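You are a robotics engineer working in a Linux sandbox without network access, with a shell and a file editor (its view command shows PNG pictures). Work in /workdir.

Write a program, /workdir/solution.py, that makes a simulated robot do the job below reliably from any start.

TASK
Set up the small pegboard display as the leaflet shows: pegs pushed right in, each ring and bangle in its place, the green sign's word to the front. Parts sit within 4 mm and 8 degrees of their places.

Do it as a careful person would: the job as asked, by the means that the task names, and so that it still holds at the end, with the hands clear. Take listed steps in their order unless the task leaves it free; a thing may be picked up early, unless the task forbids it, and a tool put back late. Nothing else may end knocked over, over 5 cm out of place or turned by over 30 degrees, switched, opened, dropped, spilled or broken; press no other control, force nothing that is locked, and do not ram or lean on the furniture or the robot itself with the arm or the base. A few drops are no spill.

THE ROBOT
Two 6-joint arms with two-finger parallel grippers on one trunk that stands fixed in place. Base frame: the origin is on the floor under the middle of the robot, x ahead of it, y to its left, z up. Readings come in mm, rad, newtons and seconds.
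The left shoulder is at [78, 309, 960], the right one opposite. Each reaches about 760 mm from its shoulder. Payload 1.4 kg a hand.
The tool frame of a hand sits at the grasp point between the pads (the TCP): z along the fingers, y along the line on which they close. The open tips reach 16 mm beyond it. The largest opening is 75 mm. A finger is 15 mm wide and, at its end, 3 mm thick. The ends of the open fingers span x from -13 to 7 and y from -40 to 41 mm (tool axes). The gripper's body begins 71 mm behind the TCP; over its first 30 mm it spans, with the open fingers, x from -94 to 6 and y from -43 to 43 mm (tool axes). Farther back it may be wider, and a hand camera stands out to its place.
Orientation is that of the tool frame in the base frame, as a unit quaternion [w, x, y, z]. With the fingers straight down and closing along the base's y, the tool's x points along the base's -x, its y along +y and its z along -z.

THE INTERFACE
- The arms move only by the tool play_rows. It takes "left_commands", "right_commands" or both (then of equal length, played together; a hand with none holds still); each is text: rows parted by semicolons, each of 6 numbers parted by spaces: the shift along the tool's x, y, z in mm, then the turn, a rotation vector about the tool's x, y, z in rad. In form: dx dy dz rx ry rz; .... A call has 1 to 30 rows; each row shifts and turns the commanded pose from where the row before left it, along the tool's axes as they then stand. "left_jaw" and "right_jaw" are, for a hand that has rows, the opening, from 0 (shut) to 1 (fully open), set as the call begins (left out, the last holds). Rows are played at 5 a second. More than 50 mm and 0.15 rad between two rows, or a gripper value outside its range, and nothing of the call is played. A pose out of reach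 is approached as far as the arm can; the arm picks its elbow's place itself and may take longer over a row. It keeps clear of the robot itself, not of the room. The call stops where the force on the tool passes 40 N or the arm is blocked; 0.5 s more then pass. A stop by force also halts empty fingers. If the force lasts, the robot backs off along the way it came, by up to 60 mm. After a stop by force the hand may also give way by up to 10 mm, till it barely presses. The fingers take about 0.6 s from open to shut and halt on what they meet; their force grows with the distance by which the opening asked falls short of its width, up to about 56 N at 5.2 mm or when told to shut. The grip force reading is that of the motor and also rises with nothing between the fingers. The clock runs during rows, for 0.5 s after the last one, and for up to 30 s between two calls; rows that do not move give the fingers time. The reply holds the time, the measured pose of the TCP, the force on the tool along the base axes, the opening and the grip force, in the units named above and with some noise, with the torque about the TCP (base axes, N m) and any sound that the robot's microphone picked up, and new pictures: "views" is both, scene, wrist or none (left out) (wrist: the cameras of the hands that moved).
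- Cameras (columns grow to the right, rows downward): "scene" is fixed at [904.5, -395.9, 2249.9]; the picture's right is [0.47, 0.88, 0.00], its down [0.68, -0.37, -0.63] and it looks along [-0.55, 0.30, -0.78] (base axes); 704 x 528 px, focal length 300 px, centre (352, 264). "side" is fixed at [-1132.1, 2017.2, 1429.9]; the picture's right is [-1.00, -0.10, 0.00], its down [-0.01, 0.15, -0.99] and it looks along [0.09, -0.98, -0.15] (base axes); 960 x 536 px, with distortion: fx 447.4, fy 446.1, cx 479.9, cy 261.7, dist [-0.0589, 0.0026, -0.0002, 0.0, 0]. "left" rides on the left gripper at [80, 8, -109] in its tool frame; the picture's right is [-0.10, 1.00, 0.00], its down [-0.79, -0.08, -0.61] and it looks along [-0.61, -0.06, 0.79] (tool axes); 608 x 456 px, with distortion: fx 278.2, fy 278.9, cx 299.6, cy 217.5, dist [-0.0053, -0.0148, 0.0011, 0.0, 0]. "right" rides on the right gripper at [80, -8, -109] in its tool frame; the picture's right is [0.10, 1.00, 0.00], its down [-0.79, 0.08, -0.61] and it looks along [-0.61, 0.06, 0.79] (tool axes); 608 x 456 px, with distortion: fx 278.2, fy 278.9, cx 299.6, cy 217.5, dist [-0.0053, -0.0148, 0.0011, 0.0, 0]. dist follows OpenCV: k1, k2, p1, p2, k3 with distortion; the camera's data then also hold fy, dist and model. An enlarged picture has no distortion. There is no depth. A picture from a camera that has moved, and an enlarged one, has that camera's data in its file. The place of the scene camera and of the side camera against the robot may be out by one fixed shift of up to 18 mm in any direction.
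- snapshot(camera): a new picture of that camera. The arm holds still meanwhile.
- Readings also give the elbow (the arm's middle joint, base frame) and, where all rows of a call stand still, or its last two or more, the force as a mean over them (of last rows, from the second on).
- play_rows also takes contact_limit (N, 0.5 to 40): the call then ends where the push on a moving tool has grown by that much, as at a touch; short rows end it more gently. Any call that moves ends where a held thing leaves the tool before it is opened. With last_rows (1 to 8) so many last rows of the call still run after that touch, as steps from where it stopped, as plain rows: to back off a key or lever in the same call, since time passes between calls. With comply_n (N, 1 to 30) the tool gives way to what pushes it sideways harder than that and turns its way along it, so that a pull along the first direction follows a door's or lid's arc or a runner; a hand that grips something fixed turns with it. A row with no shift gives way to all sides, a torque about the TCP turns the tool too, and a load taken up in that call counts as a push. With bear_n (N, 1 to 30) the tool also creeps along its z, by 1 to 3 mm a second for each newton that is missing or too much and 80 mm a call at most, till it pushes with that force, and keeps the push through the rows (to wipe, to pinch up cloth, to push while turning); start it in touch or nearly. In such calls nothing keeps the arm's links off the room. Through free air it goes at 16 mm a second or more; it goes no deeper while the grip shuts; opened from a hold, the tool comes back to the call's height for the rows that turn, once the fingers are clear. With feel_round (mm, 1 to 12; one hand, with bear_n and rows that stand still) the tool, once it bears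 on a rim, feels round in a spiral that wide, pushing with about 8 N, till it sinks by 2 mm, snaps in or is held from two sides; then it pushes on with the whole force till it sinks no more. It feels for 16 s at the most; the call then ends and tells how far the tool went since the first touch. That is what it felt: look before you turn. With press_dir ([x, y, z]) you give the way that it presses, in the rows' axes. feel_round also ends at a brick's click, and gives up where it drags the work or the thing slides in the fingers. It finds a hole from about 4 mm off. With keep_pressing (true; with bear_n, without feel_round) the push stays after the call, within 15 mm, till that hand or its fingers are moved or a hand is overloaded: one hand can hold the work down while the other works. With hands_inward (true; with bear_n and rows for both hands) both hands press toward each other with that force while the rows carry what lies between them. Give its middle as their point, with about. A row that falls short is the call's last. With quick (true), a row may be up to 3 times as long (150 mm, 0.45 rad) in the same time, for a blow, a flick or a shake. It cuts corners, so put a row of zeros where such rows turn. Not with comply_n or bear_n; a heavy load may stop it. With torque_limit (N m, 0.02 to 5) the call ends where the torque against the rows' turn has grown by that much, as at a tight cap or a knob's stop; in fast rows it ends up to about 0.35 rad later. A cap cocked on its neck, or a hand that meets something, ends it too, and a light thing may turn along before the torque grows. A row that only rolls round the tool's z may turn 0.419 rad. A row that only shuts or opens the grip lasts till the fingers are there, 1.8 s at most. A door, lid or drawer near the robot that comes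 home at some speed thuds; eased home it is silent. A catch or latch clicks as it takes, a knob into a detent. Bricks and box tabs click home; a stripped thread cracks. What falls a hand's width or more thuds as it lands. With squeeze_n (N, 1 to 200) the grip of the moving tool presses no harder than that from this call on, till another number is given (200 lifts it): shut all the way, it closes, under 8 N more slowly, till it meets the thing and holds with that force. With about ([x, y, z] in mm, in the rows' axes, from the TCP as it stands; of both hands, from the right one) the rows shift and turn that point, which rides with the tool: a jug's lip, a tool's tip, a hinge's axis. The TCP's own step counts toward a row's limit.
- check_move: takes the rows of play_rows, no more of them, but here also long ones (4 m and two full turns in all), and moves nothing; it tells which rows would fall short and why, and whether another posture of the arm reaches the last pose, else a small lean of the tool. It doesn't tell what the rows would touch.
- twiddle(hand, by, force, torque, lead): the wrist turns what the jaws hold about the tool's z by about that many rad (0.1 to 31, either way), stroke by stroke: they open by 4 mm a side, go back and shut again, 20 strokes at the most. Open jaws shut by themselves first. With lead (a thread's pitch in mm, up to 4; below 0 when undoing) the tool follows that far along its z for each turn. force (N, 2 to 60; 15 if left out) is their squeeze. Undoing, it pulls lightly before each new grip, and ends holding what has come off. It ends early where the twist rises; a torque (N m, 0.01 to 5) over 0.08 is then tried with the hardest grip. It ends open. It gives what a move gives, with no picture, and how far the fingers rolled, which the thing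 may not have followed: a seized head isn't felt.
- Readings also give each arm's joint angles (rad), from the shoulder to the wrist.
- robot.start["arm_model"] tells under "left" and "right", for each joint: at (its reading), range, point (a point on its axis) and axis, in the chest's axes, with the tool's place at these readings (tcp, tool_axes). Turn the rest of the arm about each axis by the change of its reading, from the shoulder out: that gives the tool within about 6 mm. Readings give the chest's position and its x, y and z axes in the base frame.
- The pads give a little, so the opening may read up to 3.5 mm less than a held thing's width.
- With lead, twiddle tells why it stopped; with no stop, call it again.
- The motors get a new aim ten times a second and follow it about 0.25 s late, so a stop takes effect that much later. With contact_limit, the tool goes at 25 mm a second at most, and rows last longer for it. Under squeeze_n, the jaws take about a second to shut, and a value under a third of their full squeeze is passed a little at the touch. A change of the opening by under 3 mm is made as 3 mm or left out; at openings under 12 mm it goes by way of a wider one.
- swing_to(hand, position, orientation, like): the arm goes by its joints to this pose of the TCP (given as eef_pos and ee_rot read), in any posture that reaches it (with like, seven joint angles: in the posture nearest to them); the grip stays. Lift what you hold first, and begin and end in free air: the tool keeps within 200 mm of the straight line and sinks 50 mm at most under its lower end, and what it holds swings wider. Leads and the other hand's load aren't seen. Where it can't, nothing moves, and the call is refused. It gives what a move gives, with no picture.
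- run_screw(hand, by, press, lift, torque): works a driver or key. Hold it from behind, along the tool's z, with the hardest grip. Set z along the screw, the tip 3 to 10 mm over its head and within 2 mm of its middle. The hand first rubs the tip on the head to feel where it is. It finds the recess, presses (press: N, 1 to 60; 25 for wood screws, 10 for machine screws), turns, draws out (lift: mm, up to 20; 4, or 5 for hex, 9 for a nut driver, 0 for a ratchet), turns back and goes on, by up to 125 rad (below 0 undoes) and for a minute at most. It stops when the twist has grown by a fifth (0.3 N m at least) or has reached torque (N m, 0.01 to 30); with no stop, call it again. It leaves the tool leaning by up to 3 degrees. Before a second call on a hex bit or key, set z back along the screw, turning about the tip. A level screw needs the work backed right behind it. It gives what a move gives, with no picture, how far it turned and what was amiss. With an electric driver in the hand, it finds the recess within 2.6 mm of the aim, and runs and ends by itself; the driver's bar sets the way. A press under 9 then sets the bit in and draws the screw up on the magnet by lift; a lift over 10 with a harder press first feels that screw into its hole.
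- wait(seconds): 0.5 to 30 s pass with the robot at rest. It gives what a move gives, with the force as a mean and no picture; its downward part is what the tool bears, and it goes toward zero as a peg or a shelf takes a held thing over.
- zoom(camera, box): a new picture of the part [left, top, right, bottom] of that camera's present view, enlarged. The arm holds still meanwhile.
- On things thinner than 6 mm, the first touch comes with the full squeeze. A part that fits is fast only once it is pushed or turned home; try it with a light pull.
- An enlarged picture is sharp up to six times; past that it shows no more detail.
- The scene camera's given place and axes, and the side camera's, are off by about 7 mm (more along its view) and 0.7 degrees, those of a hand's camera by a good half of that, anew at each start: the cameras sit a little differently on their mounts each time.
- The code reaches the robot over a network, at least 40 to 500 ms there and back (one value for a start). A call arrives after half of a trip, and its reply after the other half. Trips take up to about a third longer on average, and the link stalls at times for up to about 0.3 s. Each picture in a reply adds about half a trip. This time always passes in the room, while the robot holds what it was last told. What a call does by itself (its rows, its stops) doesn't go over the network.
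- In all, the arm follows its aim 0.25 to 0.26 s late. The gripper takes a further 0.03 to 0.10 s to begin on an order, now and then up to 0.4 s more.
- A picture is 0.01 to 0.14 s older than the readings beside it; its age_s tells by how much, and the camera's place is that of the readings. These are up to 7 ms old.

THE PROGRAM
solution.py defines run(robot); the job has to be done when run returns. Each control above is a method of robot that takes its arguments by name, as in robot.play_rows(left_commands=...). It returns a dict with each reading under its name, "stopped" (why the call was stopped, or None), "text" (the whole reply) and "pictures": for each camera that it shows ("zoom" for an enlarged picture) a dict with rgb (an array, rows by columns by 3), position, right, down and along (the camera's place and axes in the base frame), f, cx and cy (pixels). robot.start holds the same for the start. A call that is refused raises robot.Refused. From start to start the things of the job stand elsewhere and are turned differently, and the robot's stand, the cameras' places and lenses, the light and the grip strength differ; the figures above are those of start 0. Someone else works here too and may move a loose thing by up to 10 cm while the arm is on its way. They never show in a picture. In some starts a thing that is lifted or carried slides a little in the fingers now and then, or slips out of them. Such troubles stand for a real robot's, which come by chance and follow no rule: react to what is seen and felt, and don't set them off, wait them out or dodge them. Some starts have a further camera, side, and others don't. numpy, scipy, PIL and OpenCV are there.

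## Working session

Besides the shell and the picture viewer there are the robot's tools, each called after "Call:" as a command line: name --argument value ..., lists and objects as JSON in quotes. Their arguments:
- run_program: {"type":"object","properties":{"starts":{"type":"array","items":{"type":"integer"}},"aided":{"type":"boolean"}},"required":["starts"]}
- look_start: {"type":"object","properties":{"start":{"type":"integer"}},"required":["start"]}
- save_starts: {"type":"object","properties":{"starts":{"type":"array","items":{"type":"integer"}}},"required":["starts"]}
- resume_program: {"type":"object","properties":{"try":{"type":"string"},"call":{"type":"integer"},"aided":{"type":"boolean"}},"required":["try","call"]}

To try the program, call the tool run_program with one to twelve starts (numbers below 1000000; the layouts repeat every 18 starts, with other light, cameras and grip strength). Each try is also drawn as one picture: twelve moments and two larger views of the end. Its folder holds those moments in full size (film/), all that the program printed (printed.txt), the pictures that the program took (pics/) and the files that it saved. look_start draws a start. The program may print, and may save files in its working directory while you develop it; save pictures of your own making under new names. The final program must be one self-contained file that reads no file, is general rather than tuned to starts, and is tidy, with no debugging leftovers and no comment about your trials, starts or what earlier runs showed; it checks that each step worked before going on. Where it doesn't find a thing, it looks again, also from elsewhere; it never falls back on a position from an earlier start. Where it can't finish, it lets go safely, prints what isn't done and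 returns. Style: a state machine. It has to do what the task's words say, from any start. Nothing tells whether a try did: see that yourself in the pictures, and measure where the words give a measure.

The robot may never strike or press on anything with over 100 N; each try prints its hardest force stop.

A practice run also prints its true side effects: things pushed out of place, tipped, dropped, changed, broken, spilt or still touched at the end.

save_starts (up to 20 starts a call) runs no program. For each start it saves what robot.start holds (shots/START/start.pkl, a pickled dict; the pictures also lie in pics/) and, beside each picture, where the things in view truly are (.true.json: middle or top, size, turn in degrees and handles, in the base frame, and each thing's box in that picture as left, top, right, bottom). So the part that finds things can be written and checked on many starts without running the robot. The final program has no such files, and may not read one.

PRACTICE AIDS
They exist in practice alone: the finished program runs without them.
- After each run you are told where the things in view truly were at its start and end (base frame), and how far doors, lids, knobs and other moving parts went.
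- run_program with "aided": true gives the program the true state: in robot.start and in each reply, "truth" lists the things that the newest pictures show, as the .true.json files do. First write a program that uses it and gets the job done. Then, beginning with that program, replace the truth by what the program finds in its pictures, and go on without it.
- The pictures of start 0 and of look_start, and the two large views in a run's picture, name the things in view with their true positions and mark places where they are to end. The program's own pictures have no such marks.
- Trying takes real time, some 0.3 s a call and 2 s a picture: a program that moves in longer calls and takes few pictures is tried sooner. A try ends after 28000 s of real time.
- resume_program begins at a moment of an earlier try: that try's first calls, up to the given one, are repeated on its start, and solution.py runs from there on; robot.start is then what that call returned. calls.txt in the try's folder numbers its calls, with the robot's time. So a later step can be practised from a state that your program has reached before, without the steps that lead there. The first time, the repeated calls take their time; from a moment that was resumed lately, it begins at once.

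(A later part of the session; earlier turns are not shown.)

```bash
cd /workdir; ls; wc dev/*.py; cat solution.py; cat dev/core.py
```

```text
dev
pics
runs
shots
solution.py
start0
sv
tmp
   286   1838  13151 dev/act.py
   216   1497  11588 dev/cal.py
   578   3417  26175 dev/core.py
   123    447   6473 dev/dbg.py
   186   1272   9221 dev/find.py
   493   2452  22684 dev/job.py
   540   3753  27538 dev/plan.py
    25     84   1136 dev/rec.py
   229   1836  13177 dev/see.py
    39    104   2191 dev/tmplook.py
    17    162   1388 dev/tmpsurvey.py
    38    168   2450 dev/tmpx.py
  2770  17030 137172 total
import sys; sys.path.insert(0,'/workdir/dev')
from dbg import *
def before(j):
    j.step.done=True; j.step.troubles=0; j.exits={a:[] for a in j.arms}; j.arms[0].synchronous=False; return State.CHOOSE
def run(robot):
    resume(robot,'048_start11',596,lambda j,s: G.robot.n>1100,before)
import cv2
import numpy as np
from scipy.optimize import least_squares
from scipy.spatial.transform import Rotation

TABLE = 740.0
UP = np.array([0.0, 0.0, 1.0])


# ---------------------------------------------------------------- geometry

def pose(R=None, p=None):
    T = np.eye(4)
    if R is not None:
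        T[:3, :3] = R
    if p is not None:
        T[:3, 3] = p
    return T


def shift(x=0.0, y=0.0, z=0.0):
    return pose(p=[x, y, z])


def rot(vector):
    return cv2.Rodrigues(np.asarray(vector, float))[0]


def log(R):
    return Rotation.from_matrix(R).as_rotvec()


def turn(axis, degrees):
    return pose(rot(np.eye(3)["xyz".index(axis)] * np.radians(degrees)))


def inv(T):
    return np.linalg.inv(T)


def apply(T, points):
    return np.asarray(points, float) @ T[:3, :3].T + T[:3, 3]


def moved(T, by):
    """The pose T shifted along the base axes."""
    return pose(p=by) @ T


def unit(v):
    return v / np.maximum(np.linalg.norm(v, axis=-1, keepdims=True), 1e-9)


def wrap(angle):
    return (angle + np.pi) % (2 * np.pi) - np.pi


def yaw_of(T):
    return np.degrees(np.arctan2(T[1, 0], T[0, 0]))


def angle_between(a, b):
    return np.degrees(np.arccos(np.clip(unit(a) @ unit(b), -1, 1)))


def hand(heading, pitch, roll=0.0):
    """Tool orientation: fingers leaning by pitch from straight down toward the heading."""
    return turn("z", heading) @ turn("y", 180 - pitch) @ turn("z", roll)


def between(A, B, step=4.0, angle=0.03):
    """Poses on the straight way from A (left out) to B."""
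    w, d = log(A[:3, :3].T @ B[:3, :3]), B[:3, 3] - A[:3, 3]
    n = max(1, int(np.ceil(max(np.linalg.norm(d) / step, np.linalg.norm(w) / angle))))
    return [pose(A[:3, :3] @ rot(w * k / n), A[:3, 3] + d * k / n) for k in range(1, n + 1)]


# ---------------------------------------------------------------- kinematics

JOINTS = [0, 1, 3, 4, 5, 6]
LOW = np.array([-2.5, -1.535, 0.30, -1.535, 0.035, -2.059])
HIGH = np.array([2.5, 2.059, 3.054, 1.535, 3.106, 2.059])
SHOULDER, UPPER, FOREARM, CRANK, WRIST, REACH, OFFSET = 20.0, 264.0, 252.2, 0.2402, 74.0, 166.4, 44.0


def chain(base, q):
    """Joint points, joint axes and tool pose for joint angles q (..., 6) of an arm with this base pose."""
    q = np.asarray(q, float)
    c, s = np.cos(q[..., :1]), np.sin(q[..., :1])
    out, side = np.concatenate([c, s, 0 * c], -1), np.concatenate([-s, c, 0 * c], -1)

    def lean(a):
        return out * np.sin(a)[..., None] + UP * np.cos(a)[..., None]

    a = q[..., 1] + q[..., 2] + q[..., 3]
    shoulder = SHOULDER * out
    elbow = shoulder + UPPER * lean(q[..., 1])
    knuckle = elbow + FOREARM * lean(q[..., 1] + q[..., 2] - CRANK)
    z1, x1 = lean(a), lean(a + np.pi / 2)
    wrist = knuckle + WRIST * z1
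    c, s = np.sin(q[..., 4:5]), -np.cos(q[..., 4:5])
    y1, z = side * c + z1 * s, z1 * c - side * s
    c, s = np.cos(q[..., 5:]), np.sin(q[..., 5:])
    x, y = x1 * c + y1 * s, y1 * c - x1 * s
    T = np.zeros(q.shape[:-1] + (4, 4))
    T[..., :3, :] = np.stack([x, y, z, wrist + REACH * z + OFFSET * x], -1)
    T[..., 3, 3] = 1
    points = np.stack([0 * out, shoulder, elbow, knuckle, wrist, wrist], -2)
    return apply(base, points), np.stack([UP + 0 * out, side, side, side, x1, z], -2) @ base[:3, :3].T, base @ T


def forward(base, q):
    return chain(base, q)[2]


def jacobian(base, q, point=None):
    points, axes, T = chain(base, q)
    point = T[:3, 3] if point is None else point
    return np.vstack([np.cross(axes, point - points).T, axes.T])


def inverse(base, T):
    """Joint angles for tool poses T (..., 4, 4); out of reach they break the elbow's limit."""
    T = inv(base) @ T
    x, z = T[..., :3, 0], T[..., :3, 2]
    w = T[..., :3, 3] - REACH * z - OFFSET * x
    q0 = np.arctan2(w[..., 1], w[..., 0])
    out = np.stack([np.cos(q0), np.sin(q0), 0 * q0], -1)
    side = np.cross(UP, out)
    b = np.arcsin(np.clip(-(z * side).sum(-1), -1, 1))
    a = np.arctan2((z * out).sum(-1), z[..., 2])
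    z1 = out * np.sin(a)[..., None] + UP * np.cos(a)[..., None]
    y1 = side * np.cos(b)[..., None] + z1 * np.sin(b)[..., None]
    q5 = np.arctan2((x * y1).sum(-1), (x * np.cross(side, z1)).sum(-1))
    k = w - WRIST * z1
    r, h = (k * out).sum(-1) - SHOULDER, k[..., 2]
    bend = np.arccos(np.clip((r * r + h * h - UPPER ** 2 - FOREARM ** 2) / (2 * UPPER * FOREARM), -1, 1))
    q1 = np.arctan2(r, h) - np.arctan2(FOREARM * np.sin(bend), UPPER + FOREARM * np.cos(bend))
    return np.stack([q0, q1, bend + CRANK, wrap(a - q1 - bend - CRANK), b + np.pi / 2, q5], -1)


def slack(q):
    """Distance in rad from the nearest joint limit; the stretched elbow counts as one."""
    return np.minimum(q - LOW - [0, 0, 0.15, 0, 0.1, 0], HIGH - q - [0, 0, 0, 0, 0.1, 0]).min(-1)


def gravity(base, q):
    """Torque (N m) of the arm's own weight on each joint."""
    points, axes, T = chain(base, q)
    tool = T[..., :3, 3] - 30 * T[..., :3, 0] - 100 * T[..., :3, 2]
    middles = [(points[..., i, :] + points[..., i + 1, :]) / 2 for i in range(1, 5)] + [tool]
    torque = np.zeros(np.shape(q))
    for last, (mass, middle) in enumerate(zip((1.2, 1.0, 0.45, 0.4, 0.7), middles), 1):
        arm = np.cross(middle[..., None, :] - points, -9.81e-3 * mass * UP)
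        torque += (arm * axes).sum(-1) * (np.arange(6) <= last)
    return torque


# ---------------------------------------------------------------- collision model

FIN = np.array([(-3, 12, 4), (2, 12, 4), (-8, 3, 5), (1, 3, 5), (-14, -9, 6), (0, -9, 6), (-22, -22, 7),
                (-2, -22, 7), (-32, -37, 9), (-3, -37, 9), (-50, -53, 11), (-27, -55, 11), (-5, -55, 11),
                (-82, -67, 12), (-62, -65, 12)], float)
PALM = np.array([(x, y, -82, 13) for x in (-82, -58, -32, -7) for y in (-31, 0, 31)]
                + [(-44, 0, -115, 32), (-44, 0, -150, 32), (-44, 0, -180, 32), (-82, 0, -102, 15),
                   (20, 0, -105, 13), (55, 0, -115, 13), (96, 0, -126, 24)], float)


def hand_balls(gap):
    """Spheres (x, y, z, radius) in the tool frame that stand for the gripper and its camera."""
    fins = [np.c_[FIN[:, 0], s * (gap / 2 + FIN[:, 2] * 0.9 - 2), FIN[:, 1:]] for s in (-1, 1)]
    return np.vstack(fins + [PALM])


def arm_balls(base, q, balls):
    """Centres (..., n, 3) and radii of the arm's spheres together with the tool's spheres."""
    points, axes, T = chain(base, q)
    shoulder, elbow, knuckle, wrist = (points[..., i, :] for i in (1, 2, 3, 4))
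    links = ([shoulder + (elbow - shoulder) * t for t in (0.1, 0.4, 0.7, 1.0)]
             + [elbow + (knuckle - elbow) * t for t in (0.25, 0.5, 0.75, 1.0)]
             + [wrist - 62 * axes[..., 4, :], (wrist + knuckle) / 2 - 45 * axes[..., 4, :]])
    tool = np.einsum("...ij,nj->...ni", T[..., :3, :3], balls[:, :3]) + T[..., None, :3, 3]
    return np.concatenate([np.stack(links, -2), tool], -2), np.r_[[45] * 4, [40] * 4, 42, 30, balls[:, 3]]


class Box:
    """A solid box, given by the pose of its middle and its half size."""

    def __init__(self, T, half):
        self.pose, self.half = T, np.array(half, float)
        span = np.abs(T[:3, :3]) @ self.half
        self.low, self.high = T[:3, 3] - span, T[:3, 3] + span

    def beyond(self, local):
        return np.abs(local) - self.half

    def distance(self, points):
        d = self.beyond((points - self.pose[:3, 3]) @ self.pose[:3, :3])
        return np.linalg.norm(np.maximum(d, 0), axis=-1) + np.minimum(d.max(-1), 0)

    def balls(self, radius):
        """Spheres that fill the solid."""
        radius = min(radius, max(self.half))
        ticks = [np.linspace(-1, 1, int(np.ceil(max(h - radius, 0) * 1.6 / radius)) + 1) * max(h - radius, 0)
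                 for h in self.half]
        grid = apply(self.pose, np.stack(np.meshgrid(*ticks), -1).reshape(-1, 3))
        return np.c_[grid, np.full(len(grid), radius)][self.distance(grid) < 0]

    def hides(self, eye, points):
        """Which points have the box between them and the eye."""
        start = apply(inv(self.pose), eye)
        way = apply(inv(self.pose), points) - start
        way = np.where(np.abs(way) < 1e-9, 1e-9, way)
        a, b = (-self.half - start) / way, (self.half - start) / way
        enter, leave = np.minimum(a, b).max(1), np.maximum(a, b).min(1)
        return (enter < leave) & (leave > 0) & (enter < 0.995)


class Can(Box):
    """A solid cylinder about z."""

    def beyond(self, local):
        return np.stack([np.hypot(local[..., 0], local[..., 1]), np.abs(local[..., 2])], -1) - self.half[1:]


def distances(centres, radii, solids):
    """Least distance of spheres (..., n) from each of the solids (..., k); far ones count as 30 mm away."""
    flat = centres.reshape(-1, len(radii), 3)
    low, high = flat.min(0) - radii[:, None] - 30, flat.max(0) + radii[:, None] + 30
    found = np.full(centres.shape[:-2] + (len(solids),), 30.0)
    for k, solid in enumerate(solids):
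        near = np.all((solid.high > low) & (solid.low < high), 1)
        if near.any():
            found[..., k] = (solid.distance(centres[..., near, :]) - radii[near]).min(-1)
    return found


def least_distance(centres, radii, solids):
    return distances(centres, radii, solids).min(-1, initial=30.0)


TRUNK = [Box(shift(0, 0, 830), (162, 520, 28)), Box(shift(-60, 0, 1200), (55, 70, 330)),
         Box(shift(60, 300, 900), (50, 50, 65)), Box(shift(60, -300, 900), (50, 50, 65))]


# ---------------------------------------------------------------- one arm

class Trouble(Exception):
    """A step could not be done as planned."""


BAND = np.array([3.0, 12.5, 6.0, 11.0, 7.5, 5.5]) / 1000
STIFFNESS = np.array([80.0, 80.0, 80.0, 10.0, 10.0, 10.0])
SWEEP = np.array([1.0, 1.0, 1.0, 0.7, 0.5, 0.3])


class Arm:
    """One arm. Poses given to it and taken from it are true ones: readings plus the calibrated errors."""

    def __init__(self, robot, name):
        self.robot, self.name = robot, name
        self.sign = 1 if name == "left" else -1
        self.base = self.stand = shift(60.0, 300.0 * self.sign, round(robot.start["chest position"][2]))
        self.offset, self.play, self.flex = np.zeros(6), np.zeros(6), np.zeros(6)
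        self.bias, self.way = np.zeros(6), np.zeros(6)
        self.other, self.read, self.grey = None, None, np.zeros(3)
        self.load, self.forces, self.routes, self.synchronous = np.zeros((0, 4)), {}, 0, True
        self.update(robot.start)
        self.command = forward(self.stand, self.read)
        picture = robot.start["pictures"][name]
        self.mount = inv(self.command) @ camera_pose(picture)

    def update(self, reply):
        q = np.array(reply[self.name + "_joint angles"])[JOINTS]
        if self.name == "left":
            q = q * [-1, 1, 1, 1, -1, -1] + [0, 0, 0, 0, np.pi, 0]
        w, x, y, z = reply[self.name + "_ee_rot"]
        T = forward(self.stand, q)
        miss = np.r_[reply[self.name + "_eef_pos"] - T[:3, 3],
                     log(Rotation.from_quat([x, y, z, w]).as_matrix() @ T[:3, :3].T)]
        weight = np.array([10, 10, 10, 1500, 1500, 1500.0])
        rows = np.vstack([jacobian(self.stand, q) * weight[:, None], np.eye(6) * 2500])
        q = q + np.linalg.lstsq(rows, np.r_[miss * weight, np.zeros(6)], rcond=None)[0]
        if self.read is not None:
            self.way = np.clip(self.way + (q - self.read) / 0.003, -1, 1)
        self.read = q
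        self.gap = reply[self.name + "_finger_gap"]
        self.force = np.array(reply.get(self.name + "_mean force", reply[self.name + "_force"]))

    def effort(self, q):
        """Joint torques (N m) for the forces that the tool is to exert: (point of the tool, force) by name."""
        points, axes, T = chain(self.base, q)
        torque = np.zeros(np.shape(q))
        for point, force in self.forces.values():
            torque += (np.cross((T[..., :3, :3] @ point + T[..., :3, 3])[..., None, :] - points, force) * axes).sum(-1)
        return torque / 1000

    def strain(self, q, way, effort=None):
        """The side of its backlash that each joint lies on, and the torque on it."""
        torque = gravity(self.base, q) - (self.effort(q) if effort is None else effort)
        return np.clip(torque / [0.1, 0.1, 0.1, 0.03, 0.03, 0.03] - way, -1, 1), torque

    def error(self, q, way, effort=None):
        side, torque = self.strain(q, way, effort)
        return self.offset + self.play * side + self.flex * torque

    def aim(self, read):
        """The command under which the joints stay at these readings."""
        return read + self.bias + self.effort(read) / STIFFNESS

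    @property
    def lag(self):
        """How far the command lies beyond what holds the joints where they are."""
        return inverse(self.stand, self.command) - self.aim(self.read)

    @property
    def q(self):
        return self.read + self.error(self.read, self.way)

    @property
    def pose(self):
        return forward(self.base, self.q)

    def to_read(self, q, way=0.0):
        return q - self.error(q, way)

    def solve(self, T):
        return inverse(self.base, T)

    def room(self, q):
        """How far true joint angles q are from the limits, which hold for the readings."""
        return slack(self.to_read(q))

    def clearances(self, q, solids, gap=None, load=None):
        """Distances (mm) of the arm and what it holds from the table, the trunk, its own shoulder and each solid."""
        balls = hand_balls(self.gap if gap is None else gap)
        centres, radii = arm_balls(self.base, q, np.vstack([balls, self.load if load is None else load]))
        table, others = (centres[..., 2] - radii).min(-1) - TABLE + 3, distances(centres, radii, solids)
        centres, radii = arm_balls(self.stand, self.to_read(q), balls)
        own = np.linalg.norm(centres[..., 10:, None, :] - centres[..., None, :2, :], axis=-1) - radii[10:, None] - radii[:2]
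        robot = [table, least_distance(centres[..., 4:, :], radii[4:] + 14 * (radii[4:] > 35), TRUNK), own.min((-1, -2))]
        return np.concatenate([np.stack(robot, -1), others], -1)

    def clearance(self, q, solids, gap=None, load=None):
        return self.clearances(q, solids, gap, load).min(-1)

    def apart(self, q, gap=None, load=None, other=None):
        """Least distance from the other arm."""
        load = self.load if load is None else load
        mine, r = arm_balls(self.base, q, np.vstack([hand_balls(self.gap if gap is None else gap), load]))
        o = self.other
        theirs, s = arm_balls(o.base, o.q if other is None else other, np.vstack([hand_balls(o.gap), o.load]))
        square = (mine ** 2).sum(-1)[..., None] + (theirs ** 2).sum(-1) - 2 * mine @ theirs.T
        return (np.sqrt(np.maximum(square, 0)) - r[:, None] - s).min((-1, -2))

    def route(self, goal, solids, margin=18.0, upright=None):
        """A free way through joint space to the goal, as a list of corners."""
        start = self.q

        def free(q):
            return np.c_[self.clearances(q, solids), self.apart(q) - 15]

        ends = np.array([start, goal])
        near = free(ends) - 2
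        if upright is not None:
            least_upright = min(0.9, (forward(self.base, ends)[:, 2, :3] @ upright).min() - 0.05)

        def advance(a, b):
            """The farthest free point on the straight way from a to b."""
            line = np.linspace(a, b, int(np.abs(b - a).max() / 0.025) + 2)
            for first in range(1, len(line), 24):
                q = line[first:first + 24]
                need = np.minimum(margin, (near + 60 * np.abs(q[:, None] - ends).max(-1, keepdims=True)).min(1))
                barred = np.any(free(q) < need, 1)
                if upright is not None:
                    barred |= forward(self.base, q)[:, 2, :3] @ upright < least_upright
                if barred.any():
                    return line[max(first + barred.argmax() - 3, 0)]
            return b

        def grow(tree, aim):
            way = min(tree, key=lambda w: np.linalg.norm((w[-1] - aim) * SWEEP))
            tree.append(way + [advance(way[-1], aim)])
            return tree[-1]

        def shortened(way):
            """Leaves out the corners that are not needed."""
            if len(way) < 3:
                return way
            k = next(k for k in range(len(way) - 1, 0, -1) if k == 1 or advance(way[0], way[k]) is way[k])
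            return way[:1] + shortened(way[k:])

        if advance(start, goal) is goal:
            return [goal]
        random = np.random.default_rng(self.routes)
        trees, self.routes = [[[start]], [[goal]]], self.routes + 1
        for spread in np.geomspace(0.15, 1.0, 24):
            vias = start + (goal - start) * random.uniform(0, 1, (60, 1)) + random.normal(0, spread, (60, 6))
            shifted = np.tile(forward(self.base, ends), (30, 1, 1))
            shifted[:, :3, 3] += random.normal((-50, 0, 120), 150, (60, 3)) * (spread + 0.15)
            vias = random.permutation(np.vstack([vias, self.solve(shifted)]))
            vias = vias[(self.room(vias) > 0.05) & (free(vias).min(1) > margin + 2)]
            for k, via in enumerate(vias[:30]):
                out = grow(trees[k % 2], via)
                back = grow(trees[1 - k % 2], out[-1])
                if back[-1] is out[-1]:
                    way = (out + back[-2::-1])[::1 - 2 * (k % 2)]
                    halves = [q for a, b in zip(way, way[1:]) for q in (a, (a + b) / 2)]
                    return shortened(halves + [goal])[1:]
            margin = max(margin - 0.5, 10.0)
        raise Trouble("no free way for the %s arm" % self.name)

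    def rows(self, commands):
        """Text rows that take the commanded pose through the given commanded joint angles."""
        text, self.played = [], [self.command]
        for T in forward(self.stand, np.clip(commands, LOW + 0.004, HIGH - 0.004)):
            step = inv(self.command) @ T
            row = np.r_[step[:3, 3].round(3), log(step[:3, :3]).round(6)]
            self.command = self.command @ pose(rot(row[3:]), row[:3])
            self.played.append(self.command)
            text.append(" ".join("%.6f" % v for v in row))
        return "; ".join(text)

    def spaced(self, commands, step, angle=0.12):
        """Commanded joint angles, evenly spaced so that no row is longer than the step."""
        path = [inverse(self.stand, self.command)]
        for q in commands:
            path += list(np.linspace(path[-1], q, int(np.abs(q - path[-1]).max() / 0.01) + 2)[1:])
        path = np.array(path)
        T = forward(self.stand, path)
        travel = np.linalg.norm(np.diff(T[:, :3, 3], axis=0), axis=1) / step
        swing = np.linalg.norm(np.diff(T[:, :3, :3], axis=0), axis=(1, 2)) / np.sqrt(2) / angle
        length = np.r_[0, np.cumsum(np.maximum(np.maximum(travel, swing), np.abs(np.diff(path, axis=0)).max(1) / 0.15))]
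        n = max(1, int(np.ceil(length[-1])))
        ticks = np.arange(1, n + 1, dtype=float)
        if n > 2:
            ticks = np.r_[0.4, ticks[:-1], n - 0.5, n - 0.15, n]
        return np.stack([np.interp(ticks * length[-1] / n, length, path[:, j]) for j in range(6)], -1)

    def send(self, commands, **options):
        """Plays commanded joint angles; tells whether all of them ran."""
        if "jaw" in options:
            options[self.name + "_jaw"] = float(np.clip(options.pop("jaw") / 75.0, 0, 1))
        for first in range(0, len(commands), 30):
            options[self.name + "_commands"] = self.rows(commands[first:first + 30])
            try:
                reply = self.robot.play_rows(**options)
            except self.robot.Refused as refusal:
                self.command = self.played[0]
                raise Trouble("the %s arm refuses: %s" % (self.name, refusal))
            if not self.take(reply):
                return False
        return True

    def take(self, reply):
        self.update(reply)
        self.other.update(reply)
        self.reply = reply
        if reply["stopped"] or "reach" in reply["text"]:
            self.command, self.synchronous = forward(self.stand, self.read), False
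            return False
        return True

    def synchronise(self):
        """After a stop the robot's commanded pose is known only roughly; this sets it to the one that is noted."""
        x, y, z, w = Rotation.from_matrix(self.command[:3, :3]).as_quat()
        try:
            reply = self.robot.swing_to(hand=self.name, position=self.command[:3, 3].tolist(), orientation=[w, x, y, z],
                                        like=self.reply[self.name + "_joint angles"])
        except self.robot.Refused:
            return
        self.synchronous = self.take(reply)

    def lead(self, path):
        """Commands for true joint angles: each joint is led by its friction in the way that it goes."""
        way, last, commands = self.way.copy(), self.q, []
        for q in path:
            way = np.clip(way + (q - last) / 0.003, -1, 1)
            last = q
            commands.append(self.aim(self.to_read(q, way)) + BAND * way)
        return commands, way

    def follow(self, path, step=35.0, learn=0.5, **options):
        """Moves through true joint angles; tells whether it got to the end without a stop."""
        dense = [self.q]
        for q in path:
            dense += list(np.linspace(dense[-1], q, int(np.abs(q - dense[-1]).max() / 0.03) + 2)[1:])
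        commands, way = self.lead(dense[1:])
        before = self.read
        if not self.send(self.spaced(commands, step), **options):
            return False
        sure = (np.abs(way) == 1) & (np.abs(self.read - before) > 0.01)
        self.bias += np.where(sure, learn * (self.lag - BAND * way), 0)
        self.way = np.where(sure, way, self.way)
        return True

    def line(self, goal, step=20.0, **options):
        """Moves the tool straight to a pose."""
        path = self.solve(np.array(between(self.pose, goal, 8.0, 0.05)))
        if self.room(path).min() < min(-0.02, self.room(self.q) - 0.02):
            raise Trouble("the %s arm does not reach" % self.name)
        return self.follow(path, step, **options)

    def go(self, goal, solids, step=40.0, **options):
        """Moves by a free way to a pose or to true joint angles."""
        goal = self.solve(goal) if np.ndim(goal) == 2 else np.asarray(goal, float)
        if self.room(goal) < -0.02:
            raise Trouble("the %s arm does not reach" % self.name)
        self.escape(solids)
        if not self.follow(self.route(goal, solids, **options), step) or self.short_of(forward(self.base, goal)):
            raise Trouble("the %s arm was held up on its way" % self.name)
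        if not self.synchronous and self.clearance(self.q, solids) > 15:
            self.synchronise()

    def short_of(self, goal):
        return np.linalg.norm(self.pose[:3, 3] - goal[:3, 3]) > 28

    def escape(self, solids):
        """Steps straight away from what the arm is touching or nearly touching."""
        for _ in range(4):
            T = self.pose
            ways = unit(np.array([UP, -T[:3, 2], UP - T[:3, 2], (-1, 0, 0), (-1, 0, 1), (0, 1, 1), (0, -1, 1), (1, 0, 1)]))
            q = self.solve(np.array([[moved(T, d * way) for d in (0, 5, 10, 16)] for way in ways]))
            free = np.minimum(self.clearance(q, solids), 12) - 100 * (self.room(q) < min(0, self.room(self.q)) - 0.01)
            k = int(free.sum(1).argmax())
            if free[k, 0] > 3 or free[k, -1] < free[k, 0] + 2 or not self.line(moved(T, 16 * ways[k]), 8.0):
                return

    def rest(self, rows=0, **options):
        """Takes the lead off all joints, so that friction holds the arm where it is, and waits for some rows."""
        return self.send(list(self.spaced([self.aim(self.read)], 10.0)) + [self.aim(self.read)] * rows, **options)

    def settle(self, goal, point=(0, 0, 0), tolerance=0.7, lever=40.0, weights=None, tries=14):
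        """Nudges single joints until a point of the tool is where the goal pose has it."""
        scale = np.diag([1, 1, 1, lever, lever, lever])
        if weights is not None:
            scale[:3, :3] = weights
        extra, misses = np.full(6, -0.002), []
        for _ in range(tries):
            T = self.pose
            here = apply(T, point)
            miss = scale @ np.r_[apply(goal, point) - here, log(goal[:3, :3] @ T[:3, :3].T)]
            misses.append(np.linalg.norm(miss))
            if misses[-1] < tolerance or (len(misses) > 4 and min(misses[-4:]) > max(0.8 * misses[-5], 2.0)):
                break
            rows = scale @ jacobian(self.base, self.q, here)
            choices = []
            for mask in SUBSETS:
                step = np.zeros(6)
                step[mask] = np.linalg.lstsq(rows[:, mask], miss, rcond=None)[0]
                noise = (0.0012 * np.linalg.norm(rows[:, mask])) ** 2
                choices.append((np.sum((miss - rows @ step) ** 2) + 0.5 * noise + 1e3 * step @ step, step))
            step = min(choices, key=lambda c: c[0])[1]
            way, before = np.sign(step), self.read
            backlash = self.error(before, np.where(way == 0, self.way, way)) - self.error(before, self.way)
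            command = self.aim(before + step - backlash) + way * (BAND + extra)
            if not self.send(self.spaced([command], 10.0)):
                return np.inf
            went = (self.read - before) * way
            short = np.abs(step - backlash) - went
            extra += np.where(way != 0, np.clip(np.where(went < 0.0005, 0.002, 0.5 * short), -0.002, 0.003), 0)
            self.bias += np.where((way != 0) & (went > 0.001), 0.25 * (self.lag - BAND * way), 0)
        else:
            T = self.pose
            miss = scale @ np.r_[apply(goal, point) - apply(T, point), log(goal[:3, :3] @ T[:3, :3].T)]
        return np.linalg.norm(miss)

    def grip(self, gap, squeeze=200, rows=5):
        """Sets the fingers while the arm stands still."""
        self.rest(rows, jaw=gap, squeeze_n=squeeze)


SUBSETS = [np.array([bool(n >> j & 1) for j in range(6)]) for n in range(1, 64)]


def camera_pose(picture):
    axes = np.array([picture["right"], picture["down"], picture["along"]]).T
    return pose(Rotation.from_matrix(axes).as_matrix(), picture["position"])
```

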